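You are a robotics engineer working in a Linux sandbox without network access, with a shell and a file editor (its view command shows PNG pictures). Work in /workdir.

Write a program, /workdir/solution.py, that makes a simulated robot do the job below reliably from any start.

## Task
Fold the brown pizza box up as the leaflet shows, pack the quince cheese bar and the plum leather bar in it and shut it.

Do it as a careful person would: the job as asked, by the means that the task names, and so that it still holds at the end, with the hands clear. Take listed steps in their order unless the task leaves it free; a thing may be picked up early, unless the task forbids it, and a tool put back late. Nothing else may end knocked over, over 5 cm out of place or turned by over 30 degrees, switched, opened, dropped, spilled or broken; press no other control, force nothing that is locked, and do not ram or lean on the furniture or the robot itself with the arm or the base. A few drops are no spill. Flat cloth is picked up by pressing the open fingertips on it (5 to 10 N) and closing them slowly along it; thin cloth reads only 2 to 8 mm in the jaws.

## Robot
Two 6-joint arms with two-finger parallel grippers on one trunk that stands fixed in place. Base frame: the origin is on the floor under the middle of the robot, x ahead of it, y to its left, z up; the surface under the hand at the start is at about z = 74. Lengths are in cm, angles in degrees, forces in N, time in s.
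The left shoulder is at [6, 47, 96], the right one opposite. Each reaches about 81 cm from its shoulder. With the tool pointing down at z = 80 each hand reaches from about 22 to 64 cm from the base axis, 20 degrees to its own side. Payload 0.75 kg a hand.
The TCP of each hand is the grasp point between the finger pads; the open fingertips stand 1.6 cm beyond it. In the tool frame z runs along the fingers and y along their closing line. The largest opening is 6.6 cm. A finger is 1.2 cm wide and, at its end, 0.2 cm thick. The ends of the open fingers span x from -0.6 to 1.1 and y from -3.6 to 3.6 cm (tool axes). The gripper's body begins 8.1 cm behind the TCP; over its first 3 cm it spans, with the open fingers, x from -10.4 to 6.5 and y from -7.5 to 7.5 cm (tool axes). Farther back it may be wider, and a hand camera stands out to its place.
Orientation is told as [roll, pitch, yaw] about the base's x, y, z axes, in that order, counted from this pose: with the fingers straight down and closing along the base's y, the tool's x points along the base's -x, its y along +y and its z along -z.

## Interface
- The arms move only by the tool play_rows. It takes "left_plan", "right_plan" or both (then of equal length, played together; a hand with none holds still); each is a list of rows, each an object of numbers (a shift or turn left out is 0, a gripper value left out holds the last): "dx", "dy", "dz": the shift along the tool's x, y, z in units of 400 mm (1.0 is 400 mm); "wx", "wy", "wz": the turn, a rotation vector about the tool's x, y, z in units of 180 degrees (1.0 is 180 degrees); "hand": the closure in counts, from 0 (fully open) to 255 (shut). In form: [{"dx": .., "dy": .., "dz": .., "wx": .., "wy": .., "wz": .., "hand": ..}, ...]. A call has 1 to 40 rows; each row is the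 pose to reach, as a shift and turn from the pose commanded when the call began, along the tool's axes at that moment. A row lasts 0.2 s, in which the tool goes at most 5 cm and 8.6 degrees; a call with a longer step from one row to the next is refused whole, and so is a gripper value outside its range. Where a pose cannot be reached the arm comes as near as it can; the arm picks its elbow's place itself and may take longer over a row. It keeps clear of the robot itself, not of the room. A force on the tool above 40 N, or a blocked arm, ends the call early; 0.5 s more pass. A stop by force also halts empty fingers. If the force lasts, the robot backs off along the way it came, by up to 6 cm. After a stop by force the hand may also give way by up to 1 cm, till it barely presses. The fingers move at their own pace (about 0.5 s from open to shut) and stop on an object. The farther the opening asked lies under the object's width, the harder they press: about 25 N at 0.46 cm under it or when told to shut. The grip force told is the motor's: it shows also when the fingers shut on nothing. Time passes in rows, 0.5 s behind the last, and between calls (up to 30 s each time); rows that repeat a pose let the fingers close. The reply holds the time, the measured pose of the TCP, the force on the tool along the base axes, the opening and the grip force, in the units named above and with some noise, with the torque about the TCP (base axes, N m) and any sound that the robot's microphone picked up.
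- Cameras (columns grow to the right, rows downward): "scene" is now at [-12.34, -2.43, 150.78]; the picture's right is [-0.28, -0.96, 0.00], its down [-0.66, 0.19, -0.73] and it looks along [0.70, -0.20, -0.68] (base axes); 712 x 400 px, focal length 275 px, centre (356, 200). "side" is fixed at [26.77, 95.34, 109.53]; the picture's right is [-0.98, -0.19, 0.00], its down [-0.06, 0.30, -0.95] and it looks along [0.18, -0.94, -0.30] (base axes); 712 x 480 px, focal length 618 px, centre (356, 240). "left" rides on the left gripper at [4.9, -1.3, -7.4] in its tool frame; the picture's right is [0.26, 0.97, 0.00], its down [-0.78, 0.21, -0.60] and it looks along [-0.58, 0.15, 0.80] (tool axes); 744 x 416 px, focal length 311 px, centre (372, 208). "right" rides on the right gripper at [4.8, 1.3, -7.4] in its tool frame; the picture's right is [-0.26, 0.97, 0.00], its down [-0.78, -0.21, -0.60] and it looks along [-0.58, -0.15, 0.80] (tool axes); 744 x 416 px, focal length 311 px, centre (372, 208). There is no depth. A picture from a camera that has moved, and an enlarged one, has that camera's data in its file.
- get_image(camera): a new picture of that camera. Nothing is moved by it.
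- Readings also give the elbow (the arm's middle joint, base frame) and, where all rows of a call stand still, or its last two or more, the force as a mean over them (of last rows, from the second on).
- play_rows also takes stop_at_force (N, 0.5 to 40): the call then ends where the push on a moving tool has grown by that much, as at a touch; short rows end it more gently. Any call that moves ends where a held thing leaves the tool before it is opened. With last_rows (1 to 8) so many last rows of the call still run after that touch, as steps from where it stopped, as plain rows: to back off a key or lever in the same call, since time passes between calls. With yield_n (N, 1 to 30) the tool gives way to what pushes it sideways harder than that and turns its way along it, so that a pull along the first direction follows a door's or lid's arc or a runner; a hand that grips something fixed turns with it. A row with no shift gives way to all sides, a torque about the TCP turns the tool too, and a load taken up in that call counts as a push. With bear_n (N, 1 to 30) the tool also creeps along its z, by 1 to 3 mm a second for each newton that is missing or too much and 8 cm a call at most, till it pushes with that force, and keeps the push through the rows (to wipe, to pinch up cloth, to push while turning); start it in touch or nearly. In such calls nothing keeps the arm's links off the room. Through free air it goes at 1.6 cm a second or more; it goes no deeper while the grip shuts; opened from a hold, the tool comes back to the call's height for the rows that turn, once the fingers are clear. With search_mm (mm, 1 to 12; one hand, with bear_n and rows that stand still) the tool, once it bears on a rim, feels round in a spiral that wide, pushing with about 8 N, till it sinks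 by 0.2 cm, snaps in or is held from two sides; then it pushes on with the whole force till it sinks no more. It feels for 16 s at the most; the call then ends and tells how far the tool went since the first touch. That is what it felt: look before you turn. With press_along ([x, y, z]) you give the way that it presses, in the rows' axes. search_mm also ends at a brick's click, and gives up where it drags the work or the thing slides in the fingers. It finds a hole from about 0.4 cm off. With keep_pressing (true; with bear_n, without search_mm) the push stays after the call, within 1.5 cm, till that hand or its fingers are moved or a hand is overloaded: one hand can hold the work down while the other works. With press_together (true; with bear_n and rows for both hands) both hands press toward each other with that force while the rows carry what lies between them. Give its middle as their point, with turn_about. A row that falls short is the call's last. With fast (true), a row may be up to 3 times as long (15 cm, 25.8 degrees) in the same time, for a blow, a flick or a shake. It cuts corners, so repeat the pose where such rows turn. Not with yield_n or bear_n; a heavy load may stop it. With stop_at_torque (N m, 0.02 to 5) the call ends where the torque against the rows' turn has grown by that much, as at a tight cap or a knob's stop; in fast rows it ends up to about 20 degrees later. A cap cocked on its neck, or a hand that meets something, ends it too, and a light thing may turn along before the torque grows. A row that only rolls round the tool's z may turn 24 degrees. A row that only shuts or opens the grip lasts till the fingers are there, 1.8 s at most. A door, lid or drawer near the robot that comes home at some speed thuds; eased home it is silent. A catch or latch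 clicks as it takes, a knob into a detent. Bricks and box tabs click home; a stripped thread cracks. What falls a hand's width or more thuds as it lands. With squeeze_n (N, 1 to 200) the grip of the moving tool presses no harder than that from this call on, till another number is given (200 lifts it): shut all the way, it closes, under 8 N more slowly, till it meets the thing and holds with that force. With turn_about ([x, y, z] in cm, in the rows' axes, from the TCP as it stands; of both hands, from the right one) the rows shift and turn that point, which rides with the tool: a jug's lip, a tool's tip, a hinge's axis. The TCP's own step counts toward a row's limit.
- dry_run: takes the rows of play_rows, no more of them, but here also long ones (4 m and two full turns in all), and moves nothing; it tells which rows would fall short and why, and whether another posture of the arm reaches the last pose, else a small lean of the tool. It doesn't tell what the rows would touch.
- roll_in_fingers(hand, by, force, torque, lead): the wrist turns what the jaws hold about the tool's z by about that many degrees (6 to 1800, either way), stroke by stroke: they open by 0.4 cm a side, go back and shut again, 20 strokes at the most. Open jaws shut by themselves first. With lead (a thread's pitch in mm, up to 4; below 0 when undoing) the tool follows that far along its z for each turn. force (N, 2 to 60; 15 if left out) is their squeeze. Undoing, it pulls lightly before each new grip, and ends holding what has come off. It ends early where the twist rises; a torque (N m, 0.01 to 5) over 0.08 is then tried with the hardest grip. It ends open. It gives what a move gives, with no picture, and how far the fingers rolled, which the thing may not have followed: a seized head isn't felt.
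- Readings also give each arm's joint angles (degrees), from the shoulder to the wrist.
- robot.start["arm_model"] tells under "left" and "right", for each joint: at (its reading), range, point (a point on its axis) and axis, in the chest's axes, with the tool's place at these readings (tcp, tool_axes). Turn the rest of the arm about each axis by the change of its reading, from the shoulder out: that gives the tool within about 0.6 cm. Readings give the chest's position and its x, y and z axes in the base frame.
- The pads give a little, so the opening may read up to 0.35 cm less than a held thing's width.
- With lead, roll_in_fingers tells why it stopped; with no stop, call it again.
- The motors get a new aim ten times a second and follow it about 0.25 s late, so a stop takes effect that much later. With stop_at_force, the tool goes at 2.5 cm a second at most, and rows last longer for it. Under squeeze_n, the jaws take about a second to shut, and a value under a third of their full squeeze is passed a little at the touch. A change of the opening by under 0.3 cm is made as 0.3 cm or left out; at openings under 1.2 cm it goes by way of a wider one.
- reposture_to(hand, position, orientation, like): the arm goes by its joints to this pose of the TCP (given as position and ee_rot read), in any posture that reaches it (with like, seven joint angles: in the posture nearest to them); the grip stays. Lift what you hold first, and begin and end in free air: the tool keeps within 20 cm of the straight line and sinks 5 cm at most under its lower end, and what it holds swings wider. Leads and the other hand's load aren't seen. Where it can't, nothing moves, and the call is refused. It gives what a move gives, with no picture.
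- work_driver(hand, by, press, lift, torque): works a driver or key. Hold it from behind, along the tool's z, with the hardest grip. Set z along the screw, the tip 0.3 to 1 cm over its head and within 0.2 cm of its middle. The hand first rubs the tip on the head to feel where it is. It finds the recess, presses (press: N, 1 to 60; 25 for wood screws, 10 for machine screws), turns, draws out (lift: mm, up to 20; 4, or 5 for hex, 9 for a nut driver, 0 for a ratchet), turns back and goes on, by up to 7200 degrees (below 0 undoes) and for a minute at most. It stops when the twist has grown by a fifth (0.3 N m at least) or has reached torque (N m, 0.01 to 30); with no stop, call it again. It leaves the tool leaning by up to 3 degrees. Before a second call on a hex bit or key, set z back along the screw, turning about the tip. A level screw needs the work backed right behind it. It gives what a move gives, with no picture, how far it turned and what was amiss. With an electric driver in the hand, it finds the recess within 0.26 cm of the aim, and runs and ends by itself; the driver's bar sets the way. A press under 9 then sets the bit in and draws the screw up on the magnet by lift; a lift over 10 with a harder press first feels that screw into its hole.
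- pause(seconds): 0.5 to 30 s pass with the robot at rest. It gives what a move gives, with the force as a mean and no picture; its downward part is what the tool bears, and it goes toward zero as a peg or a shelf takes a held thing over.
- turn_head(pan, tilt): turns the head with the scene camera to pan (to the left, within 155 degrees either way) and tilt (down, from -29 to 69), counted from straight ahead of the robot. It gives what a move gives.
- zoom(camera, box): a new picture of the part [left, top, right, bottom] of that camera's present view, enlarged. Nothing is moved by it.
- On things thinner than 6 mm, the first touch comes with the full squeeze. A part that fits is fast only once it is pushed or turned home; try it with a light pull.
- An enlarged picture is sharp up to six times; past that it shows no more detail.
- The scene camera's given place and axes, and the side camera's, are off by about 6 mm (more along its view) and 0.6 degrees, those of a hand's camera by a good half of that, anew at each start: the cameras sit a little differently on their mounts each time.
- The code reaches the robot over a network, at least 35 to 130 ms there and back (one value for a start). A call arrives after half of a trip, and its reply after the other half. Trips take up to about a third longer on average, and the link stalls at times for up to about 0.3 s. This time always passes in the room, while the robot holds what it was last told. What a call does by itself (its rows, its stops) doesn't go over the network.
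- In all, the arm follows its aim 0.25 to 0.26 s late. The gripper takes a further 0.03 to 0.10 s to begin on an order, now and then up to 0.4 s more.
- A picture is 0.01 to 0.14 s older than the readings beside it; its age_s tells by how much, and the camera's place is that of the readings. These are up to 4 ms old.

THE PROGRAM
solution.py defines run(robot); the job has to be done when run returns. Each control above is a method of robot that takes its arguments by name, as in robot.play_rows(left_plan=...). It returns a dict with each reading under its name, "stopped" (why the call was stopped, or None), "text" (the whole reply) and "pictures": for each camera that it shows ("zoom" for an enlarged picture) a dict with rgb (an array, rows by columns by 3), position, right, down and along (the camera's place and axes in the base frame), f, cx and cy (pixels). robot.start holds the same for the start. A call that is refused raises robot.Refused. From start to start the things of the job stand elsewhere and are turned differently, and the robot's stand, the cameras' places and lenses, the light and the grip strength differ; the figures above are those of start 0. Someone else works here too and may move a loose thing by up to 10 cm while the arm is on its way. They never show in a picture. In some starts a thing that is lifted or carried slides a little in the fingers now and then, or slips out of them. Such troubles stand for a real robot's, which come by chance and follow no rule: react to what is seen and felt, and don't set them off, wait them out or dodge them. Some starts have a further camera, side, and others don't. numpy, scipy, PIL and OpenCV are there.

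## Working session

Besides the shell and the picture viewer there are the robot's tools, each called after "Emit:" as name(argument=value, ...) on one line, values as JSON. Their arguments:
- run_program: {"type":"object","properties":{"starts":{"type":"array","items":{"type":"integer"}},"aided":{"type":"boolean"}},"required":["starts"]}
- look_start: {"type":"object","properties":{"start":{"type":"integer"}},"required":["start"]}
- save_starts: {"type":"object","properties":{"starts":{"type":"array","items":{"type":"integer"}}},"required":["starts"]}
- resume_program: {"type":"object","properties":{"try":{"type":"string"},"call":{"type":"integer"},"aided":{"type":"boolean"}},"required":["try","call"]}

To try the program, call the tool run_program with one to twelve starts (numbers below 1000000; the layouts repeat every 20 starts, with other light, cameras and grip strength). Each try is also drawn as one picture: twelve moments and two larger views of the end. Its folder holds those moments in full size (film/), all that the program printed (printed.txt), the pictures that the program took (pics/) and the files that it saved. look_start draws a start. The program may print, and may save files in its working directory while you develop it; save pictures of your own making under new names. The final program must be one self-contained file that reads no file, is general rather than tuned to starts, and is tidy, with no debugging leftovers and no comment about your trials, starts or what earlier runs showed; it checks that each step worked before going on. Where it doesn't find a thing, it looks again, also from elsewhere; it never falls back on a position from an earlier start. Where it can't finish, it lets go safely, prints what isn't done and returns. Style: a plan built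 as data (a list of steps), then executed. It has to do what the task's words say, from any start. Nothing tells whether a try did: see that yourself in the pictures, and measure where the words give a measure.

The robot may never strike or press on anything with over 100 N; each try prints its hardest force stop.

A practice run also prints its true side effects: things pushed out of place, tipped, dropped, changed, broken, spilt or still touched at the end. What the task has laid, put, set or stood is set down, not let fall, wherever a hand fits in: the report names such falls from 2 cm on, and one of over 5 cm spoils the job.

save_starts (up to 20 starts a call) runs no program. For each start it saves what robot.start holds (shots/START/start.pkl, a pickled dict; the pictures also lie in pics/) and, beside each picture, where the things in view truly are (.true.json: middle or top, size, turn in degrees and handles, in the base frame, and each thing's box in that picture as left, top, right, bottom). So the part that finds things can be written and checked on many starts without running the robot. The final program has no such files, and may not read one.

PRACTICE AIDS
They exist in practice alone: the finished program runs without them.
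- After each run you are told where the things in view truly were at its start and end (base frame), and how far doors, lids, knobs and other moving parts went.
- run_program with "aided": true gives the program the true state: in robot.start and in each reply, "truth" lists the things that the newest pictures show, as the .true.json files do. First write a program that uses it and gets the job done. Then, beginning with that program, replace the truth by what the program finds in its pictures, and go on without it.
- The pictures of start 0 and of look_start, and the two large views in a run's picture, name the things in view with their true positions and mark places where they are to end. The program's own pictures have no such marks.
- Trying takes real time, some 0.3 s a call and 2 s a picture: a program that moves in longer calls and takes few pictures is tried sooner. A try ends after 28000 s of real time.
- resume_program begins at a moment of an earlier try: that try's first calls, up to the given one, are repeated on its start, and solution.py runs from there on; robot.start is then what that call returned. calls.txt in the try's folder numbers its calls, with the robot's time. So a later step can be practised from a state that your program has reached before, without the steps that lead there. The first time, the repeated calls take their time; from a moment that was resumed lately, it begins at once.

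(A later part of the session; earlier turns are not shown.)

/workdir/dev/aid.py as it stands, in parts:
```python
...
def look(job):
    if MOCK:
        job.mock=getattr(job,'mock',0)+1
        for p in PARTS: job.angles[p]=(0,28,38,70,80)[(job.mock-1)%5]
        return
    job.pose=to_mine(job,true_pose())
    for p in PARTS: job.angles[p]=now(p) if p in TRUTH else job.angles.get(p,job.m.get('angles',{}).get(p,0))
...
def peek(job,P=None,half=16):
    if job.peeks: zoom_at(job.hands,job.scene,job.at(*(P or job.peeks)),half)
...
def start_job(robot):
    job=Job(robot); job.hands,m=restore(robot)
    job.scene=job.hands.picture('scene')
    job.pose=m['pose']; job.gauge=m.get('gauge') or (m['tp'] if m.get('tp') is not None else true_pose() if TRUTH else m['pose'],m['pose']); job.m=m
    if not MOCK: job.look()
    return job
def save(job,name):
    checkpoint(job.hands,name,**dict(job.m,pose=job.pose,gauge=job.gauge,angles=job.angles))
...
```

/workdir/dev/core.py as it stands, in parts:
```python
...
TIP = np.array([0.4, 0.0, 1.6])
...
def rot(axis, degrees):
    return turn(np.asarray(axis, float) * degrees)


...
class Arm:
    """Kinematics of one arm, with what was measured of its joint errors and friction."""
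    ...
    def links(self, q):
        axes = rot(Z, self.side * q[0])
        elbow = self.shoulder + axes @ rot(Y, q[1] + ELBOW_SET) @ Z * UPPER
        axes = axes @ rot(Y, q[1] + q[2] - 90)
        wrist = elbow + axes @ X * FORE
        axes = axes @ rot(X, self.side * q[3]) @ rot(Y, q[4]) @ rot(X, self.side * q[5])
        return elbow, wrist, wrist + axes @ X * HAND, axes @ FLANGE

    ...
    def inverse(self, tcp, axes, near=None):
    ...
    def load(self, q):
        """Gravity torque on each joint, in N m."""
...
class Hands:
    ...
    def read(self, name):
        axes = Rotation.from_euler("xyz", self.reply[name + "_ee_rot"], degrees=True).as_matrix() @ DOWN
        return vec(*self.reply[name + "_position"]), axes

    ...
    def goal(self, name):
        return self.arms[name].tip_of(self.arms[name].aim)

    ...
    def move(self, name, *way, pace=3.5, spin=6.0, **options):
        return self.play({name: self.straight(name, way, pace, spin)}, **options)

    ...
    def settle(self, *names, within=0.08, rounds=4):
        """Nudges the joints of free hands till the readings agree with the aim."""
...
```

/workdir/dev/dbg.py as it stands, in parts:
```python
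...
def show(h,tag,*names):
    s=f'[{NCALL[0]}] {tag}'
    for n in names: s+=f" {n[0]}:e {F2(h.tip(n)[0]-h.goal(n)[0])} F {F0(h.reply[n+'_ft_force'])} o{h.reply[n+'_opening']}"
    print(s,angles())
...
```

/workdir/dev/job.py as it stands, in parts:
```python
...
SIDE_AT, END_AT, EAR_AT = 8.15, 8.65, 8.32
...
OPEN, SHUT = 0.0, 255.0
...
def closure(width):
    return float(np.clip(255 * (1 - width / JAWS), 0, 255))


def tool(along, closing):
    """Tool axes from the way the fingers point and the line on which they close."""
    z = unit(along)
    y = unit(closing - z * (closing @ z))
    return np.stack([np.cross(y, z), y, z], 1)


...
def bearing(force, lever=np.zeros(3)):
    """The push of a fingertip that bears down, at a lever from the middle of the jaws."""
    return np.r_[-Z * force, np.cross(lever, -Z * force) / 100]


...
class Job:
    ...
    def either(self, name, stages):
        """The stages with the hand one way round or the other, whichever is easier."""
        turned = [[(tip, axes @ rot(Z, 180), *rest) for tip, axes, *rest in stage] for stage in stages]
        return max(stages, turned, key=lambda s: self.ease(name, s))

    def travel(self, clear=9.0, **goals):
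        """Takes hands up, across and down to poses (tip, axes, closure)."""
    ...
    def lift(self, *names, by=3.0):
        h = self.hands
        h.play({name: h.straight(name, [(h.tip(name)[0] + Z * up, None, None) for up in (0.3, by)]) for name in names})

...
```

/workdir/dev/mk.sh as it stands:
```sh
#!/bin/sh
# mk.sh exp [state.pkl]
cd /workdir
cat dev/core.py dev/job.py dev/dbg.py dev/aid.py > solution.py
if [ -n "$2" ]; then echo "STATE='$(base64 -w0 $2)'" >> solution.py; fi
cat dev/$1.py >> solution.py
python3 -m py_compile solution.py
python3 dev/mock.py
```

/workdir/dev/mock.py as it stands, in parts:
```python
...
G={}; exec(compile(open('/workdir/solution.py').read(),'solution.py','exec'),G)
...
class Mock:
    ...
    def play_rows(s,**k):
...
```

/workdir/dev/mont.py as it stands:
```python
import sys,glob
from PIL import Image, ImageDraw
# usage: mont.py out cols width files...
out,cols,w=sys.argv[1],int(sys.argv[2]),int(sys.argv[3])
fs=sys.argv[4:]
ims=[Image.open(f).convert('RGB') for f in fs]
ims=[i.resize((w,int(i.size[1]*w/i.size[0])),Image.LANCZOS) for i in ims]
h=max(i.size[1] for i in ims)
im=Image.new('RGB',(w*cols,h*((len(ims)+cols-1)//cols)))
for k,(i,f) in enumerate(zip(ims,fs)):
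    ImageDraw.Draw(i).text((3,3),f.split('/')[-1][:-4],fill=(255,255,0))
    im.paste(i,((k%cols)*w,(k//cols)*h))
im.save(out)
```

```bash
cd /workdir; cat runs/045_start0/printed.txt | cut -c1-220; ls runs/045_start0/pics | tail -20; cat dev/y2.py
```

```text
[232] pinch r:e -0.04,0.08,-0.14 F 3,4,6 o0.2 | LBE=-24 LFE=-15 LS=88 RBE=-14 RFE=-17 RS=86 @38.4,0.3,74.2 0 t1
[233] top l:e 0.08,0.13,0.03 F 0,-0,12 o6.55 r:e 0.14,0.04,-0.06 F 2,1,3 o0.2 | LBE=-24 LFE=149 LS=91 RBE=-14 RFE=-17 RS=86 @38.4,0.2,74.2 0 t0
[234] off | LBE=-24 LFE=78 LS=85 RBE=-14 RFE=-17 RS=86 @38.4,0.2,74.2 0 t0
[239] pinch r:e 0.05,0.21,0.21 F 1,1,7 o0.2 | LBE=-24 LFE=78 LS=85 RBE=-14 RFE=-15 RS=90 @38.4,0.3,74.2 0 t0
[240] top l:e 0.08,0.13,0.03 F -1,-1,14 o6.57 r:e 0.02,0.09,0.18 F -12,-14,4 o0.2 | LBE=-24 LFE=78 LS=85 RBE=-14 RFE=150 RS=91 @38.3,0.2,74.2 0 t0
[241] off | LBE=-24 LFE=78 LS=85 RBE=-14 RFE=78 RS=87 @38.3,0.3,74.2 0 t0
[253] pinch l:e -0.08,-0.14,-0.13 F 5,-3,6 o0.2 | LBE=-24 LFE=78 LS=85 RBE=-14 RFE=78 RS=90 @38.3,0.3,74.2 0 t0
[254] top l:e -0.11,0.06,-0.04 F -12,14,2 o0.2 r:e -0.02,0.13,0.11 F -0,2,16 o6.57 | LBE=-24 LFE=78 LS=85 RBE=149 RFE=78 RS=90 @38.2,0.3,74.2 0 t0
[255] off | LBE=-24 LFE=78 LS=85 RBE=77 RFE=78 RS=87 @38.2,0.3,74.2 0 t0
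[260] pinch l:e -0.06,0.11,-0.30 F -2,3,6 o0.2 | LBE=-15 LFE=78 LS=90 RBE=77 RFE=78 RS=87 @38.2,0.3,74.2 0 t1
[261] top l:e 0.12,-0.19,-0.15 F -5,10,1 o0.2 r:e -0.02,0.13,0.11 F 0,2,17 o6.57 | LBE=149 LFE=78 LS=90 RBE=77 RFE=78 RS=87 @38.2,0.3,74.3 0 t0
[262] off | LBE=77 LFE=78 LS=86 RBE=77 RFE=78 RS=87 @38.2,0.3,74.2 0 t0
== checkpoint ears at call 266 t=499.4
[272] bite r:e -0.09,0.01,0.12 F -6,-4,16 o5.75 | LBE=77 LFE=78 LS=86 RBE=77 RFE=78 RS=87 @38.2,0.2,74.2 0 t0
[273] fold r:e 0.39,-0.19,0.51 F -12,-22,27 o4.95 | IW=8 LBE=77 LFE=84 LS=92 RBE=77 RFE=79 RS=83 @38.1,0.4,74.1 1 t0
[274] off | IW=8 LBE=77 LFE=78 LS=86 RBE=77 RFE=78 RS=82 @38.0,0.9,74.2 1 t0
== checkpoint iw at call 280 t=532.6
[285] roll 1 r:e 0.38,-0.76,-0.34 F -0,-5,-7 o0.0 | FW=8 IW=32 LBE=77 LFE=78 LS=86 RBE=77 RFE=78 RS=82 WT=15 @38.1,1.3,74.1 2 t0
[286] roll 2 r:e 0.03,0.02,0.06 F 1,-4,-6 o0.0 | FW=47 IW=27 LBE=77 LFE=80 LS=82 RBE=77 RFE=79 RS=81 WT=13 @38.1,1.3,74.1 2 t0
[287] roll 3 r:e -0.40,0.50,0.16 F -7,-8,4 o3.12 | FW=78 IW=20 LBE=77 LFE=87 LS=80 RBE=77 RFE=87 RS=80 WT=8 @38.1,1.3,74.1 2 t0
[288] roll 4 r:e -0.66,1.02,0.42 F -7,-11,4 o3.89 | FW=92 IW=23 LBE=77 LFE=99 LS=80 RBE=77 RFE=98 RS=79 WT=12 @38.1,1.3,74.1 2 t0
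[289] roll 5 r:e -0.71,1.21,0.21 F -4,-12,6 o4.19 | FW=94 IW=30 LBE=77 LFE=112 LS=80 RBE=77 RFE=111 RS=79 WT=29 @38.1,1.3,74.1 2 t0
[290] roll 6 r:e -0.64,0.88,0.19 F -6,-8,13 o4.29 | FW=92 IW=50 LBE=77 LFE=102 LS=80 RBE=77 RFE=102 RS=80 WT=35 @38.1,1.3,74.1 2 t0
[292] roll 7 r:e -0.59,0.79,0.74 F -9,-6,22 o3.96 | FW=92 IW=63 LBE=77 LFE=101 LS=80 RBE=77 RFE=100 RS=80 WT=30 @38.1,1.3,74.1 2 t0
[293] roll 8 r:e -0.57,0.54,0.79 F -12,-8,26 o3.67 | FW=92 IW=67 LBE=77 LFE=100 LS=81 RBE=77 RFE=100 RS=81 WT=29 @38.1,1.3,74.1 2 t0
[299] roll 9 r:e -0.33,-0.36,-0.69 F -9,-9,2 o5.07 | FW=87 IW=92 LBE=77 LFE=89 LS=85 RBE=77 RFE=89 RS=85 WT=32 @38.1,1.3,74.2 2 t0
[300] roll 10 r:e -0.24,-0.19,-0.49 F -9,-9,4 o4.5 | FW=88 IW=101 LBE=77 LFE=89 LS=85 RBE=77 RFE=89 RS=85 WT=34 @38.1,1.2,74.1 2 t0
[302] roll 11 r:e -0.29,0.02,-0.02 F -9,-11,7 o3.56 | FW=89 IW=110 LBE=77 LFE=90 LS=85 RBE=77 RFE=90 RS=85 WT=34 @38.1,0.9,74.1 2 t0
[303] roll 12 r:e -0.26,0.23,0.32 F -8,-10,8 o2.47 | FW=90 IW=115 LBE=77 LFE=90 LS=86 RBE=77 RFE=90 RS=86 WT=42 @38.1,1.0,74.2 2 t0
[305] roll 13 r:e -0.23,0.40,0.19 F -8,-11,8 o1.21 | FW=90 IW=122 LBE=77 LFE=90 LS=87 RBE=77 RFE=90 RS=87 WT=52 @38.1,1.1,74.2 2 t0
[306] shut r:e -0.19,0.28,0.11 F 3,4,13 o0.82 | FW=90 IW=121 LBE=77 LFE=90 LS=88 RBE=77 RFE=90 RS=88 WT=58 @38.1,1.2,74.2 2 t1
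[307] down r:e -0.18,0.27,0.11 F 5,6,22 o0.82 | FW=90 IW=120 LBE=77 LFE=90 LS=88 RBE=77 RFE=90 RS=88 WT=60 @38.1,1.2,74.2 2 t0
[308] open r:e -0.20,0.49,0.24 F 8,10,-0 o3.06 | FW=89 IW=108 LBE=77 LFE=90 LS=88 RBE=77 RFE=90 RS=88 WT=46 @38.2,0.4,74.2 2 t0
== checkpoint front at call 308 t=574.4
265_scene.json
265_scene.png
341_zoom.json
341_zoom.png
345_zoom.json
345_zoom.png
352_zoom.json
352_zoom.png
355_zoom.json
355_zoom.png
def run(robot):
    job=start_job(robot); h=job.hands; rng=np.random.default_rng(2); out=[]
    job.park('left','right')
    # stop experiment
    name='right'; P,R=vec(38,-15,90),lean(90,10)
    h.reposture(name,P,R)
    def probe(tag):
        h.move(name,(P+vec(2,2,3),R,OPEN),(P,R,OPEN),(P,R,OPEN)); show(h,tag,name)
    probe('base'); probe('base')
    for k in range(3):
        arm=h.arms[name]; before=arm.sent
        r=h.call('play_rows',right_plan=plan_rows(arm.sent,[(arm.sent[0]+vec(0,0,0.6*i),arm.sent[1],None) for i in range(1,9)]),stop_at_force=0.5)
        print('stop',r['stopped'],'read-sent',F2(h.read(name)[0]-before[0]))
        h.resume(name); probe('after')
    if MOCK: return
    for RR in (lean(90,0),lean(0,0),lean(90,45),lean(90,45,90),lean(90,25,-90),lean(90,25,180)):
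        h.reposture('right',vec(36,-5,88),RR); h.reposture('left',vec(34,26,90),lean(-90,20))
        n=0
        while n<22:
            R=lean(-90+rng.uniform(-50,50),rng.uniform(0,50),90*rng.integers(4)+rng.uniform(-20,20))
            end=vec(36,-5,88)+rng.uniform(-1,1,3)*(6,0,3)+vec(0,-2,0); d=rot(Z,rng.uniform(-35,35))@Y
            tips=[end+d*s for s in np.arange(28,0,-0.72)]
            a=h.arms['left']; qs=[a.inverse(t-R@TIP,R) for t in tips]
            ok=[margin(q)>8 and q[4]>10 and (t+BODY@R.T)[:,0].min()>20 for q,t in zip(qs,tips)]
            if not all(ok[:28]) or abs(qs[0][5]-a.aim[5])>150: continue
            tips=tips[:(ok+[False]).index(False)]
            try: r=robot.dry_run(left_plan=plan_rows(a.sent,[(t-R@TIP,R,None) for t in tips]))
            except robot.Refused as e: print('refused',e); n+=1; continue
            out.append((h.motors('right'),tips,R,r['text'])); n+=1
    print(out[0][3][:500]); print(out[1][3][:500])
    pickle.dump(out,open('guard.pkl','wb'))
```

```bash
cd /workdir; ls start0/pics; ls runs/002_start0/pics runs/003_start0/pics | head -30; ls *.png 2>/dev/null
```

```text
000_left.json
000_left.png
000_right.json
000_right.png
000_scene.json
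000_scene.png
000_side.json
000_side.png
runs/002_start0/pics:
000_left.json
000_left.png
000_right.json
000_right.png
000_scene.json
000_scene.png
000_side.json
000_side.png
003_scene.json
003_scene.png
004_zoom.json
004_zoom.png
005_zoom.json
005_zoom.png
006_zoom.json
006_zoom.png
007_zoom.json
007_zoom.png
008_zoom.json
008_zoom.png
009_zoom.json
009_zoom.png
010_zoom.json
010_zoom.png

runs/003_start0/pics:
000_left.json
000_left.png
000_right.json
```

View /workdir/start0/pics/000_scene.png

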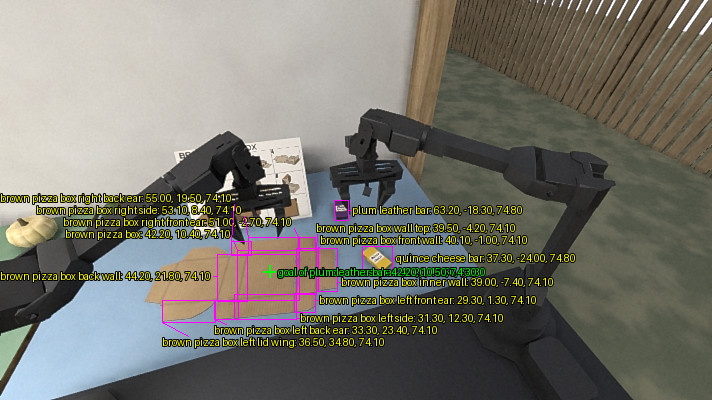

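```bash
cd /workdir; python3 dev/mont.py /tmp/m.png 2 700 runs/045_start0/pics/341_zoom.png runs/045_start0/pics/345_zoom.png runs/045_start0/pics/352_zoom.png runs/045_start0/pics/355_zoom.png; python3 - <<'E'
import pickle
g=pickle.load(open('runs/047_start0/guard.pkl','rb'))
from collections import Counter
import re
print(len(g),Counter(re.sub(r'[\d.]+','N',x[3])[:90] for x in g).most_common(8))
E
```

```text
132 [('every row is in reach', 77), ('left hand would fall short: row N, N, N, N (row N: the arm would meet the other arm; short', 6), ('left hand would fall short: row N, N, N, N, N, N, N, N, N, N, N, N, N, N, N, N, N, N, N, N', 5), ('left hand would fall short: row N, N, N (row N: the arm would meet the other arm; short by', 4), ('left hand would fall short: row N, N, N, N, N, N, N, N (row N: the arm would meet the othe', 4), ('left hand would fall short: row N, N, N, N, N, N, N, N, N, N, N (row N: the arm would meet', 4), ('left hand would fall short: row N, N (row N: the arm would meet the other arm; short by N ', 4), ('left hand would fall short: row N (row N: the arm would meet the other arm; short by N cm ', 4)]
```

View /tmp/m.png

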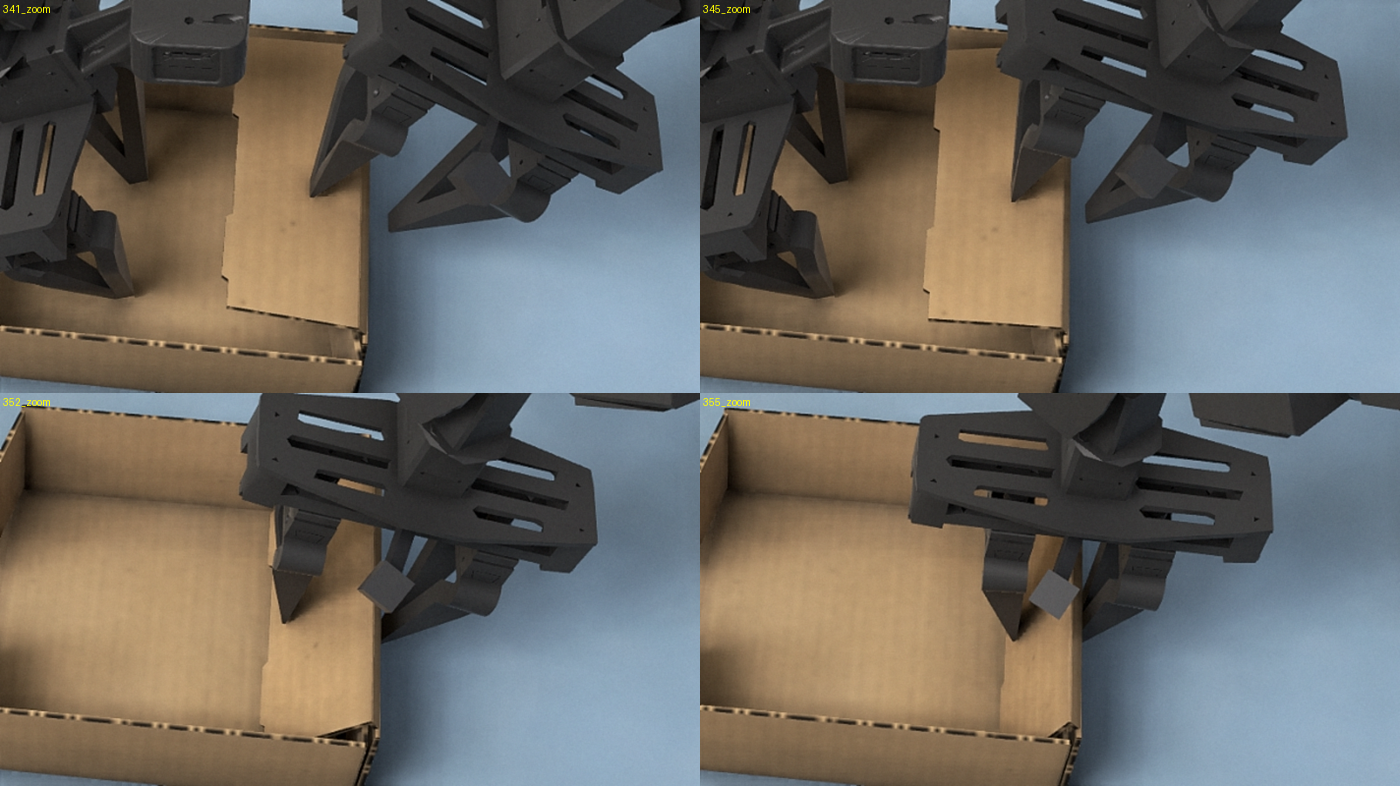

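```bash
cd /workdir; cat > dev/guard.py <<'E'
import pickle,re,sys
exec(open('dev/core.py').read())
g=pickle.load(open('runs/047_start0/guard.pkl','rb'))
st=pickle.load(open('runs/045_start0/state_iw.pkl','rb'))
L,R=Arm('left'),Arm('right')
print([x[3][-260:] for x in g if 'short' in x[3]][:2])
data=[]
for m,tips,A,text in g:
    k=re.search(r'\(row (\d+): the arm would meet the other',text)
    if 'short' in text and not k: print('other',text[:200]); continue
    f=re.search(r'short: row (\d+)',text)
    i=int(f[1])-1 if f else None
    e,w,tcp,ax=R.links(m); right=(tcp+ax@TIP,ax,e,w)
    def left(j):
        q=L.inverse(tips[j]-A@TIP,A); e,w,tcp,ax=L.links(q); return (tips[j],A,e,w)
    if i is None: data.append((right,left(len(tips)-1),None))
    elif i>0: data.append((right,left(i-1),left(i)))
pickle.dump(data,open('/tmp/gd.pkl','wb'))
def box(x0,x1,y0,y1,z0,z1,d=1.0):
    gx,gy,gz=[np.linspace(a,b,max(2,int((b-a)/d)+1)) for a,b in((x0,x1),(y0,y1),(z0,z1))]
    P=np.stack(np.meshgrid(gx,gy,gz),-1).reshape(-1,3); return P
from scipy.spatial import cKDTree
parts={'rail':box(-3.4,1.1,-7.5,7.5,-12.7,-9.7),'house':box(-10.8,-6,-2.1,2.1,-16,-12.6),'cam':box(4.2,6.1,-2.2,2.2,-11,-9),'motor':box(-2.5,2.5,-2.5,2.5,-23,-12),
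 'fing':np.array([(0,s*(3.3+0.25*d),-d) for s in(1,-1) for d in np.arange(0,10,0.7)])}
def pts(h):
    tip,ax,e,w=h; out={k:tip+v@ax.T for k,v in parts.items()}
    return out
def dist(a,b):
    A,B=pts(a),pts(b)
    return min((cKDTree(A[i]).query(B[j])[0].min(),i,j) for i in A for j in B)
res=[]
for r,a,b in data:
    if b is not None: d=dist(r,b); res.append((round(d[0],1),d[1],d[2]))
print(sorted(res))
print('free',sorted([(round(dist(r,a)[0],1),)+dist(r,a)[1:] for r,a,b in data if b is None])[:14])
E
python3 dev/guard.py | sed "s/np.float64//g" | tr -d "'"
```

```text
[left hand would fall short: row 36, 37, 38 (row 36: the arm would meet the other arm; short by 0.7 cm and 0.0 degrees; no clear posture reaches the last pose from here), left hand would fall short: row 26, 27, 28, 29, 30, 31, 32, 33, 34, 35, 36, 37, 38, 39 (row 26: the arm would meet the other arm; short by 0.4 cm and 0.0 degrees; no clear posture reaches the last pose from here)]
other left hand would fall short: row 1, 2, 3, 4, 5, 6, 7, 8, 9, 10, 11, 12, 13, 14, 15, 16, 17, 18, 19, 20, 21, 22, 23, 24, 25, 26, 27, 28, 29, 30, 31, 32, 33, 34, 35, 36, 37, 38, 39 (row 1: joint 6 at its
other left hand would fall short: row 1, 2, 3, 4, 5, 6, 7, 8, 9, 10, 11, 12, 13, 14, 15, 16, 17, 18, 19, 20, 21, 22, 23, 24, 25, 26, 27, 28, 29, 30, 31, 32, 33, 34, 35, 36, 37, 38, 39 (row 1: joint 6 at its
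[((0.0), cam, rail), ((0.0), motor, rail), ((0.0), rail, rail), ((0.1), fing, fing), ((0.1), fing, rail), ((0.1), house, house), ((0.1), house, rail), ((0.1), house, rail), ((0.1), house, rail), ((0.1), motor, rail), ((0.1), motor, rail), ((0.1), motor, rail), ((0.1), motor, rail), ((0.1), rail, fing), ((0.1), rail, house), ((0.1), rail, rail), ((0.1), rail, rail), ((0.1), rail, rail), ((0.2), house, house), ((0.2), house, house), ((0.2), house, house), ((0.2), house, motor), ((0.2), house, motor), ((0.2), house, motor), ((0.2), house, rail), ((0.2), house, rail), ((0.2), house, rail), ((0.2), house, rail), ((0.2), house, rail), ((0.2), house, rail), ((0.2), house, rail), ((0.2), motor, house), ((0.2), motor, rail), ((0.2), motor, rail), ((0.2), rail, fing), ((0.2), rail, motor), ((0.2), rail, rail), ((0.2), rail, rail), ((0.2), rail, rail), ((0.2), rail, rail), ((0.3), house, house), ((0.3), house, house), ((0.3), rail, house), ((0.3), rail, rail), ((0.4), house, house), ((0.4), motor, rail), ((0.4), motor, rail), ((0.4), rail, house), ((0.7), rail, rail), ((1.0), motor, house), ((1.0), rail, rail), ((1.6), motor, house), ((1.9), motor, house)]
free [((0.0), house, rail), ((0.0), rail, fing), ((0.1), house, rail), ((0.1), house, rail), ((0.1), rail, rail), ((0.1), rail, rail), ((0.1), rail, rail), ((0.1), rail, rail), ((0.1), rail, rail), ((0.1), rail, rail), ((0.2), cam, cam), ((0.2), cam, motor), ((0.2), cam, rail), ((0.2), cam, rail)]
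```

```bash
cd /workdir; cat > dev/guard2.py <<'E'
import pickle
exec(open('dev/core.py').read())
data=pickle.load(open('/tmp/gd.pkl','rb'))
from scipy.spatial.distance import cdist
def seg(h,a,b): return h[0]-np.linspace(a,b,40)[:,None]*h[1][:,2]
for a in(0,3,6,9,12):
  d=[cdist(seg(r,a,21.6),seg(b,a,21.6)).min() for r,_,b in data if b is not None]
  f=[cdist(seg(r,a,21.6),seg(l,a,21.6)).min() for r,l,b in data if b is None]
  print(a,np.percentile(d,[0,10,25,50,75,90,100]).round(1),np.percentile(f,[0,10,25,50]).round(1))
rows=[]
for r,l,b in data:
  h=b or l
  D=cdist(seg(r,0,21.6),seg(h,0,21.6)); i,j=np.unravel_index(D.argmin(),D.shape)
  rows.append((b is not None,round(D.min(),1),round(i*21.6/39),round(j*21.6/39),round(np.linalg.norm(r[0]-h[0]),1),round(np.linalg.norm(r[3]-h[3]),1)))
print([tuple(float(x) for x in r[1:]) for r in rows if r[0]][:25])
E
python3 dev/guard2.py; grep -n "other arm" -r runs/*/printed.txt | cut -c1-260 | head
```

```text
0 [ 0.2  2.2  4.   5.9  7.8 12.7 15.3] [0.3 1.5 2.6 4.5]
3 [ 2.4  3.9  5.1  6.8  9.1 12.8 15.3] [2.2 3.1 3.9 5.9]
6 [ 3.7  5.1  6.6  7.9 10.  12.8 15.3] [3.5 5.2 6.2 7.8]
9 [ 4.7  5.9  7.5  9.3 10.8 13.  15.3] [ 4.8  7.1  8.5 10.3]
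12 [ 5.6  7.3  8.6 10.1 12.7 13.9 15.4] [ 6.2  9.  10.9 13. ]
[(3.3, 0.0, 0.0, 3.3, 7.3), (9.8, 1.0, 0.0, 9.9, 12.6), (13.2, 21.0, 22.0, 14.5, 12.5), (9.4, 2.0, 0.0, 9.5, 12.0), (3.6, 4.0, 0.0, 5.4, 14.8), (7.8, 3.0, 0.0, 8.5, 9.8), (5.0, 1.0, 0.0, 5.1, 15.6), (7.7, 0.0, 0.0, 7.7, 17.6), (6.9, 1.0, 0.0, 7.0, 15.7), (9.3, 22.0, 20.0, 10.2, 8.9), (4.6, 2.0, 0.0, 5.0, 18.8), (9.6, 2.0, 0.0, 9.8, 10.5), (13.3, 0.0, 0.0, 13.3, 15.3), (7.1, 6.0, 2.0, 7.8, 9.8), (9.8, 22.0, 19.0, 10.7, 9.4), (1.8, 0.0, 1.0, 2.0, 10.8), (7.7, 1.0, 0.0, 7.8, 18.0), (13.8, 0.0, 0.0, 13.8, 15.7), (13.6, 0.0, 0.0, 13.6, 17.1), (5.3, 0.0, 0.0, 5.3, 18.8), (1.7, 0.0, 0.0, 1.7, 8.9), (13.1, 4.0, 0.0, 13.7, 16.3), (3.9, 2.0, 0.0, 4.5, 15.7), (15.3, 22.0, 18.0, 16.8, 15.2), (4.3, 0.0, 0.0, 4.3, 12.2)]
runs/034_start0/printed.txt:2:  [238] TEXT None right hand out of reach, approached as far as the arm can: row 29 (row 29: the arm would meet the other arm; short by 0.3 cm and 3.0 degrees)
runs/034_start0/printed.txt:4:  [240] TEXT None right hand out of reach, approached as far as the arm can: row 1 (row 1: the arm would meet the other arm; short by 0.8 cm and 3.0 degrees)
runs/046_start0/printed.txt:12:  [316] TEXT None left hand out of reach, approached as far as the arm can: row 15 (row 15: the arm would meet the other arm; short by 2.5 cm and 3.0 degrees)
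runs/047_start0/printed.txt:12:left hand would fall short: row 36, 37, 38 (row 36: the arm would meet the other arm; short by 0.7 cm and 0.0 degrees; no clear posture reaches the last pose from here)
```

```bash
cd /workdir; cat dev/mock.py
```

```text
"""Runs solution.py against a kinematic stand-in, to catch reach errors and typos."""
import sys,os,pickle,numpy as np,io,contextlib
G={}; exec(compile(open('/workdir/solution.py').read(),'solution.py','exec'),G)
from scipy.spatial.transform import Rotation as Ro
os.chdir('/workdir/tmp')
class Mock:
    class Refused(Exception): pass
    def __init__(s):
        s.start=pickle.load(open('/workdir/shots/0/start.pkl','rb')); s.r=dict(s.start,text='',stopped=None); s.arms={n:G['Arm'](n) for n in('left','right')}; s.cmd={}
        for n in s.arms: s.cmd[n]=(np.array(s.r[n+'_position']),Ro.from_euler('xyz',s.r[n+'_ee_rot'],degrees=True).as_matrix()@G['DOWN'])
        if 'STATE' in G:
            st=pickle.loads(G['base64'].b64decode(G['STATE']))
            for n in s.arms: s.cmd[n]=st['arms'][n]['sent']; s.r[n+'_joint angles']=list(np.insert(st['arms'][n]['aim'],2,0)); s.put(n)
            s.start=dict(s.r)
    def put(s,n):
        a=s.arms[n]; q=a.inverse(*s.cmd[n],np.delete(s.r[n+'_joint angles'],2))
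        if G['margin'](q)<0: print('MOCK: command out of reach',n,s.cmd[n][0]); return
        q=q+G['DROOP']*a.load(q); p,R=a.forward(q)
        s.r[n+'_position']=list(p); s.r[n+'_ee_rot']=list(Ro.from_matrix(R@G['DOWN'].T).as_euler('xyz',degrees=True)); s.r[n+'_joint angles']=list(np.insert(q,2,0))
    def play_rows(s,**k):
        for n in s.arms:
            if n+'_plan' in k:
                p0,R0=s.cmd[n]; pp,RR=p0,R0; assert len(k[n+'_plan'])<=40
                for r in k[n+'_plan']:
                    p=p0+R0@np.array([r.get(a,0) for a in('dx','dy','dz')])*40; R=R0@Ro.from_rotvec(np.array([r.get(a,0) for a in('wx','wy','wz')])*np.pi).as_matrix()
                    d,w=np.linalg.norm(p-pp),np.degrees(Ro.from_matrix(RR.T@R).magnitude())
                    if d>5 or w>8.6: print('MOCK: row too long',n,d,w,p)
                    pp,RR=p,R; s.cmd[n]=(p,R); s.put(n)
                    if 'hand' in r: s.r[n+'_opening']=round(6.6*(1-r['hand']/255),2)
                    b=p+np.array([(a,b,-9.6) for a,b in((-10.4,0),(6.5,0),(0,7.5),(0,-7.5))])@R.T
                    if b[:,2].min()<74.5 or b[:,0].min()<18.7: print('MOCK: body low/near',n,p.round(1),b.min(0).round(1))
                    if abs(s.r[n+'_joint angles'][5])<8: print('MOCK: wrist straight',n,p.round(1))
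        return dict(s.r)
    def reposture_to(s,hand,position,orientation,like):
        s.cmd[hand]=(np.array(position),Ro.from_euler('xyz',orientation,degrees=True).as_matrix()@G['DOWN']); s.r[hand+'_joint angles']=like; s.put(hand); return dict(s.r)
    def get_image(s,camera): return dict(s.r,pictures={camera:s.start['pictures'].get(camera,s.start['pictures']['scene'])})
    def zoom(s,camera,box): return dict(s.r,pictures={'zoom':s.start['pictures'].get(camera,s.start['pictures']['scene'])})
    def pause(s,**k): return dict(s.r)
    turn_head=pause
G['MOCK']=True
buf=io.StringIO()
try:
    with contextlib.redirect_stdout(buf): G['run'](Mock())
    ok=True
except BaseException as e:
    import traceback; ok=False; tb=traceback.format_exc().split('\n')
L=buf.getvalue().split('\n'); M=[l for l in L if 'MOCK' in l]
print('\n'.join(M[:6]+([f'... {len(M)} in all'] if len(M)>6 else [])))
print('mock ok' if ok else '\n'.join(L[-3:]+[l[:200] for l in tb if '~~' not in l and '^^' not in l][3:]))
```

```bash
cd /workdir; python3 - <<'E'
s=open('dev/mock.py').read()
s=s.replace("class Mock:","""from scipy.spatial import cKDTree
def box(x0,x1,y0,y1,z0,z1,d=1.2):
    return np.stack(np.meshgrid(*[np.linspace(a,b,max(2,int((b-a)/d)+2)) for a,b in((x0,x1),(y0,y1),(z0,z1))]),-1).reshape(-1,3)
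HULL=np.concatenate([box(-3.4,1.1,-7.5,7.5,-12.7,-9.7),box(-10.8,-6,-2.1,2.1,-16,-12.6),box(4.2,6.1,-2.2,2.2,-11,-9),box(-2.5,2.5,-2.5,2.5,-23,-12)])+G['TIP']
def hull(p,R,w):
    f=np.array([(x*(0.5+0.27*d),s*(w/2+k*d),-d) for s in(1,-1) for x in(1,-1) for k in(0.09,0.42) for d in np.arange(0,9,0.7)])+G['TIP']
    return p+np.r_[HULL,f]@R.T
class Mock:""")
s=s.replace("""    def play_rows(s,**k):
        for n in s.arms:""","""    def play_rows(s,**k):
        s.n=getattr(s,'n',0)+1; worst=99
        for n in s.arms:
            o='left' if n=='right' else 'right'; tree=cKDTree(hull(*s.cmd[o],s.r[o+'_opening']))""")
s=s.replace("""                    if abs(s.r[n+'_joint angles'][5])<8""","""                    if o+'_plan' not in k and np.linalg.norm(p-s.cmd[o][0])<30: worst=min(worst,tree.query(hull(p,R,s.r[n+'_opening']))[0].min())
                    if abs(s.r[n+'_joint angles'][5])<8""")
s=s.replace("""        return dict(s.r)
    def reposture_to""","""        if worst<2.5: print(f'MOCK: hands {worst:.1f} apart in play {s.n}')
        return dict(s.r)
    def reposture_to""")
open('dev/mock.py','w').write(s)
E
cat > dev/y1.py <<'E'
def run(robot):
    job=start_job(robot); h=job.hands; job.peeks=(0,-8,4); name='right'
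    tip,axes=h.goal(name)
    def at(w,f=0): return job.at(0,-END_AT+0.33,1.7),axes,closure(w),bearing(f)
    h.move(name,at(0.95),at(0.95),at(0.95),pace=1); show(h,'closed',name); job.look()
    L=tool(rot(job.way(0,1),-28)@-Z,job.way(1,0))
    def p(v,z,f=0,up=0): return job.at(-6.3,-END_AT+v,z)-L[:,2]*up,L,SHUT,bearing(f)
    way,=job.either('left',[[p(0.55,6.6,0,2),p(0.55,6.5),p(0.55,6.3,6),p(0.55,6.2,12),p(0.55,6.2,18),p(0.55,6.1,24)]])
    print(way[0][1].round(2))
    job.travel(left=(way[0][0]+job.way(0,20,2),)+way[0][1:]); h.move('left',way[0]); h.settle('left'); show(h,'above','left'); job.peek()
    for w in way[1:]:
        h.move('left',w,w,pace=0.5); show(h,f'press z{h.tip("left")[0][2]-74:.2f}','left','right')
    job.peek()
    h.move(name,*[at(0.9)[:2]+(SHUT,)]*3); show(h,'shut',name)
    h.move(name,*[at(0.9)[:2]+(closure(3),)]*3); show(h,'open',name)
    job.lift('left'); show(h,'lifted')
    job.peek()
    save(job,'front')
E
sh dev/mk.sh y1 runs/045_start0/state_front.pkl; grep -n -B1 -A1 "^30[5-8]" runs/045_start0/calls.txt | cut -c1-150 | head -12; sed -n 1,8p runs/046_start0/printed.txt | cut -c1-200
```

```text
MOCK: body low/near left [29.2 10.6 86.5] [17.9  0.6 91.1]
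MOCK: body low/near left [29.2 10.6 86.5] [17.9  0.6 91.1]
MOCK: body low/near left [29.2  7.3 86.2] [17.9 -2.6 90.8]
MOCK: body low/near left [29.3  4.  85.9] [18.  -6.  90.5]
MOCK: body low/near left [29.3  0.7 85.7] [18.  -9.3 90.2]
MOCK: body low/near left [29.4 -2.6 85.4] [ 18.1 -12.6  90. ]
... 42 in all
mock ok
304-304 567.5 s zoom
305:305 569.2 s play_rows
306:306 570.6 s play_rows
307:307 572.0 s play_rows
308:308 574.4 s play_rows
[[-1.   -0.04 -0.  ]
 [-0.04  1.   -0.  ]
 [ 0.   -0.   -1.  ]] [[-0.98 -0.05 -0.21]
 [-0.05  1.   -0.01]
 [ 0.21 -0.   -0.98]]
  [310] TEXT stopped in row 9 (right hand): the held thing left the tool; the comma
  [311] TEXT stopped in row 2 (right hand): the held thing left the tool; the comma
  [312] TEXT stopped in row 1 (right hand): the held thing left the tool; the comma
```

```bash
cd /workdir; sed -i 's/-28)@-Z/-22)@-Z/; s/6.6,0,2)/6.6,0,1.2)/; s/h.move(name,at(0.95),at(0.95),at(0.95),pace=1)/h.move(name,at(3),at(2),at(1.4),at(0.95),at(0.95),at(0.95),pace=1)/' dev/y1.py; sh dev/mk.sh y1 runs/045_start0/state_front.pkl
```

```text
MOCK: hands 1.6 apart in play 4
MOCK: hands 1.1 apart in play 5
MOCK: hands 1.8 apart in play 6
MOCK: hands 1.1 apart in play 7
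MOCK: hands 1.8 apart in play 8
MOCK: hands 1.1 apart in play 9
... 26 in all
mock ok
```

```bash
cd /workdir; sed -i 's/    tip,axes=h.goal(name)/    tip,axes=h.goal(name); axes=rot(job.way(0,1),9)@axes/' dev/y1.py; sh dev/mk.sh y1 runs/045_start0/state_front.pkl
```

```text
MOCK: hands 2.4 apart in play 5
MOCK: hands 2.4 apart in play 7
MOCK: hands 2.4 apart in play 9
MOCK: hands 1.8 apart in play 11
MOCK: body low/near left [28.4 -8.  78.7] [ 18.4 -18.5  85.6]
MOCK: body low/near left [28.  -7.9 78. ] [ 18.1 -18.4  85.2]
... 22 in all
mock ok
```

Emit:
resume_program(try="045_start0", call=308, aided=true)

```text
start 0: the program ran to its end; ended at 599 s after 22 calls; force stops 0; side effects: none; picture: runs/048_start0/film.png
truly, at the start (base frame, cm): brown pizza box middle [42.2, 10.4, 74.1], turned -10.0 degrees; quince cheese bar middle [37.3, -24.0, 74.8], turned -64.0 degrees; brown pizza box inside top [42.2, 10.5, 74.3], turned -10.0 degrees; plum leather bar middle [63.2, -18.3, 74.8], turned -99.0 degrees; brown pizza box left front ear middle [29.3, 1.3, 74.1], turned to -0.0 degrees (shut 90.0, open 0.0); brown pizza box left side middle [31.3, 12.3, 74.1], turned to -0.0 degrees (shut 90.0, open 0.0); brown pizza box inner wall middle [39.0, -7.4, 74.1], turned to -0.0 degrees (shut 90.0, open 0.0); brown pizza box front wall middle [40.1, -1.0, 74.1], turned to -0.0 degrees (shut 90.0, open 0.0); brown pizza box wall top middle [39.5, -4.2, 74.1], turned to -0.0 degrees (shut 90.0, open 0.0); brown pizza box left back ear middle [33.3, 23.4, 74.1], turned to 0.0 degrees (shut 90.0, open 0.0); brown pizza box back wall middle [44.2, 21.8, 74.1], turned to -0.0 degrees (shut 90.0, open 0.0); brown pizza box right front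 ear middle [51.0, -2.7, 74.1], turned to -0.0 degrees (shut 90.0, open 0.0); brown pizza box right side middle [53.1, 8.4, 74.1], turned to -0.0 degrees (shut 90.0, open 0.0); brown pizza box left lid wing middle [36.5, 34.8, 74.1], turned to 0.0 degrees (shut 90.0, open 0.0); brown pizza box right back ear middle [55.0, 19.5, 74.1], turned to 0.0 degrees (shut 90.0, open 0.0)
truly, at the end (base frame, cm): brown pizza box middle [38.1, 0.3, 74.2], turned 1.0 degrees; quince cheese bar middle [50.8, -29.0, 74.8], turned -91.0 degrees; brown pizza box inside top [38.1, 0.4, 74.3], turned 1.0 degrees; plum leather bar middle [63.2, -18.3, 74.8], turned -99.0 degrees; brown pizza box inner wall middle [38.2, -7.7, 77.2], turned to 94.6 degrees (shut 90.0, open 0.0); brown pizza box front wall middle [38.2, -8.4, 77.1], turned to 89.5 degrees (shut 90.0, open 0.0); brown pizza box wall top middle [38.2, -8.1, 80.0], turned to 84.6 degrees (shut 90.0, open 0.0); brown pizza box right front ear middle [43.5, -8.0, 77.1], turned to 89.6 degrees (shut 90.0, open 0.0); brown pizza box left front ear middle [33.0, -8.2, 77.1], turned to 89.6 degrees (shut 90.0, open 0.0); brown pizza box right side middle [46.3, 0.5, 77.1], turned to 89.0 degrees (shut 90.0, open 0.0); brown pizza box left side middle [29.9, 0.1, 77.1], turned to 89.0 degrees (shut 90.0, open 0.0); brown pizza box right back ear middle [43.2, 9.4, 77.1], turned to 76.8 degrees (shut 90.0, open 0.0); brown pizza box left back ear middle [32.5, 9.1, 77.1], turned to 76.9 degrees (shut 90.0, open 0.0); brown pizza box back wall middle [37.8, 11.8, 74.2], turned to -0.4 degrees (shut 90.0, open 0.0); brown pizza box lid middle [37.6, 22.9, 74.1], turned to 0.3 degrees (shut 90.0, open 0.0); brown pizza box right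 lid wing middle [47.5, 23.5, 74.2], turned to 0.1 degrees (shut 90.0, open 0.0)
truly, parts that move: brown pizza box left front ear turns from 90 (shut) to 0 (open) degrees: -0 at the start, -0 to 90 on the way, 89.6 at the end; brown pizza box left side turns from 90 (shut) to 0 (open) degrees: -0 at the start, -0 to 89 on the way, 89 at the end; brown pizza box inner wall turns from 90 (shut) to 0 (open) degrees: -0 at the start, -0 to 120.1 on the way, 94.6 at the end; brown pizza box front wall turns from 90 (shut) to 0 (open) degrees: -0 at the start, -0 to 90.4 on the way, 89.5 at the end; brown pizza box wall top turns from 90 (shut) to 0 (open) degrees: -0 at the start, -0 to 84.6 on the way, 84.6 at the end; brown pizza box left back ear turns from 90 (shut) to 0 (open) degrees: 0 at the start, 0 to 77 on the way, 76.9 at the end; brown pizza box back wall turns from 90 (shut) to 0 (open) degrees: -0 at the start, -0.4 to 0.6 on the way, -0.4 at the end; brown pizza box right front ear turns from 90 (shut) to 0 (open) degrees: -0 at the start, -0 to 90 on the way, 89.6 at the end
  [310] TEXT stopped in row 7 (right hand): the held thing left the tool; the comma
[311] closed r:e -0.05,0.31,0.14 F -6,-7,-3 o1.05 | FW=90 IW=120 LBE=77 LFE=90 LS=88 RBE=77 RFE=90 RS=88 WT=57 @38.6,0.5,74.3 2 t0
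[[-0.05  0.93  0.37]
 [ 1.    0.05  0.02]
 [ 0.    0.37 -0.93]]
[318] above l:e 0.08,-0.05,0.21 F 2,-2,-4 o0.0 | FW=90 IW=120 LBE=77 LFE=90 LS=88 RBE=77 RFE=90 RS=88 WT=57 @38.7,0.6,74.4 2 t1
[320] press z6.54 l:e -0.01,-0.18,0.04 F -7,19,4 o0.0 r:e 0.21,0.25,0.35 F -2,-3,-2 o1.04 | FW=90 IW=120 LBE=77 LFE=90 LS=88 RBE=77 RFE=90 RS=88 WT=58 @38.8,0.5,74.5 2 t1
[321] press z6.32 l:e -0.08,-0.28,0.02 F 1,-6,15 o0.0 r:e 0.25,0.23,0.35 F -2,-4,-3 o1.0 | FW=90 IW=119 LBE=77 LFE=90 LS=88 RBE=77 RFE=90 RS=88 WT=60 @38.9,0.5,74.5 3 t3
  [322] TEXT stopped in row 3 (right hand): the held thing left the tool; the comma
[323] press z6.19 l:e 0.01,-0.21,-0.01 F 5,-7,11 o0.0 r:e 0.23,0.24,0.35 F 1,1,1 o0.97 | FW=90 IW=110 LBE=77 LFE=90 LS=88 RBE=77 RFE=90 RS=88 WT=70 @38.8,0.5,74.4 3 t2
[324] press z6.13 l:e -0.06,-0.13,-0.07 F -0,12,18 o0.0 r:e 0.20,0.27,0.35 F 0,1,2 o0.97 | FW=90 IW=104 LBE=77 LFE=90 LS=89 RBE=77 RFE=90 RS=89 WT=76 @38.8,0.6,74.4 3 t2
  [325] TEXT None heard: click, click
[325] press z6.07 l:e -0.11,-0.10,-0.03 F 8,-4,26 o0.0 r:e 0.17,0.29,0.35 F -0,1,0 o0.96 | FW=90 IW=100 LBE=77 LFE=90 LS=89 RBE=77 RFE=90 RS=89 WT=81 @38.8,0.6,74.5 3 t2
[327] shut r:e -0.24,0.21,0.29 F -15,-15,-0 o0.85 | FW=90 IW=98 LBE=77 LFE=90 LS=89 RBE=77 RFE=90 RS=89 WT=82 @38.7,0.6,74.4 3 t2
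[328] open r:e 0.17,0.08,0.42 F -7,-7,1 o3.04 | FW=90 IW=96 LBE=77 LFE=90 LS=89 RBE=77 RFE=90 RS=89 WT=84 @38.7,0.6,74.4 3 t2
  [329] TEXT None left hand out of reach, approached as far as the arm can: row 7 (row 7: the arm would meet the other arm; short by 1.6 cm and 0.0 degrees)
[329] lifted | FW=90 IW=95 LBE=77 LFE=90 LS=89 RBE=77 RFE=90 RS=89 WT=85 @38.1,0.3,74.2 1 t0
== checkpoint front at call 330 t=599.2
```

```bash
cd /workdir
grep -h "left the tool" -r runs/03[0-9]_start0/printed.txt runs/02*/printed.txt | awk '{print length($0), $0}' | sort -n | tail -1 | cut -c1-400; grep -h "commanded pose" -r runs/*/printed.txt | cut -c1-330 | sed 's/[0-9]\+/N/g' | sort | uniq -c | sort -n | tail -6; python3 - <<'E'
import json,glob
for s in (3,15,17,18,0):
    t=json.load(open(glob.glob(f'/workdir/shots/{s}/pics/*scene.true.json')[0]))
    t=t if isinstance(t,list) else t.get('things',t)
    print(s,[(x['name'],x.get('centre'),x.get('size')) for x in t if 'pizza' not in x['name'] and 'bar' not in x['name']])
E
cat dev/lay.py | head -30
```

```text
116   [100] TEXT stopped in row 13 (left hand): the held thing left the tool; the commanded pose is now the measured  []
      1   [N] TEXT stopped in row N (right hand): the arm was blocked (arm near the robot's body); the commanded pose 
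      1 stop stopped in row N (right hand): the force on the tool changed by as much as was asked; the commanded pose now lies on the row's line, as far along as the tool got read-sent -N.N,-N.N,-N.N
      1 stop stopped in row N (right hand): the force on the tool changed by as much as was asked; the commanded pose now lies on the row's line, as far along as the tool got read-sent -N.N,N.N,-N.N
      1 stop stopped in row N (right hand): the force on the tool changed by as much as was asked; the commanded pose now lies on the row's line, as far along as the tool got read-sent N.N,-N.N,-N.N
      3   STOP stopped in row N (right hand): the force on the tool passed its limit at N N (the readings are from after the stop); the commanded pose is now the measured one
      3   TEXT ['stops so far: N, the hardest at N N', 'stopped in row N (right hand): the force on the tool passed its limit at N N (the readings are from after the stop); the commanded pose is now the measured one']
3 []
15 []
17 []
18 []
0 []
import pickle,json,numpy as np,cv2
exec(open('dev/core.py').read())
tiles=[]
for s in range(20):
    st=pickle.load(open(f'shots/{s}/start.pkl','rb')); T={}
    import glob
    for f in glob.glob(f'shots/{s}/pics/*.true.json'):
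        for t in json.load(open(f))['things']: T[t['name']]=t
    g=lambda n:(f"({T[n]['centre'][0]:.0f},{T[n]['centre'][1]:.0f},{T[n]['yaw']:.0f})" if n in T else '-')
    print(s,g('brown pizza box'),g('quince cheese bar'),g('plum leather bar'),[n for n in T if 'pizza' not in n and 'bar' not in n],list(st['pictures']))
    v=st['pictures']['scene']
    xs,ys=np.arange(85,5,-.4),np.arange(80,-60,-.4)
    grid=np.stack(np.meshgrid(xs,ys,[74.],indexing='ij'),-1)[:,:,0]
    im=sample(v['rgb'],project(v,grid)).copy()
    for x in (20,40,60): cv2.line(im,(0,int((85-x)/.4)),(350,int((85-x)/.4)),(255,255,0),1)
    for y in (-40,-20,0,20,40): cv2.line(im,(int((80-y)/.4),0),(int((80-y)/.4),200),(255,0,0) if y==0 else (255,255,0),1)
    cv2.putText(im,str(s),(3,15),0,.6,(255,0,255),2); tiles.append(im)
cv2.imwrite('tmp/a.png',np.vstack([np.hstack(tiles[i:i+5]) for i in range(0,20,5)])[...,::-1])
```

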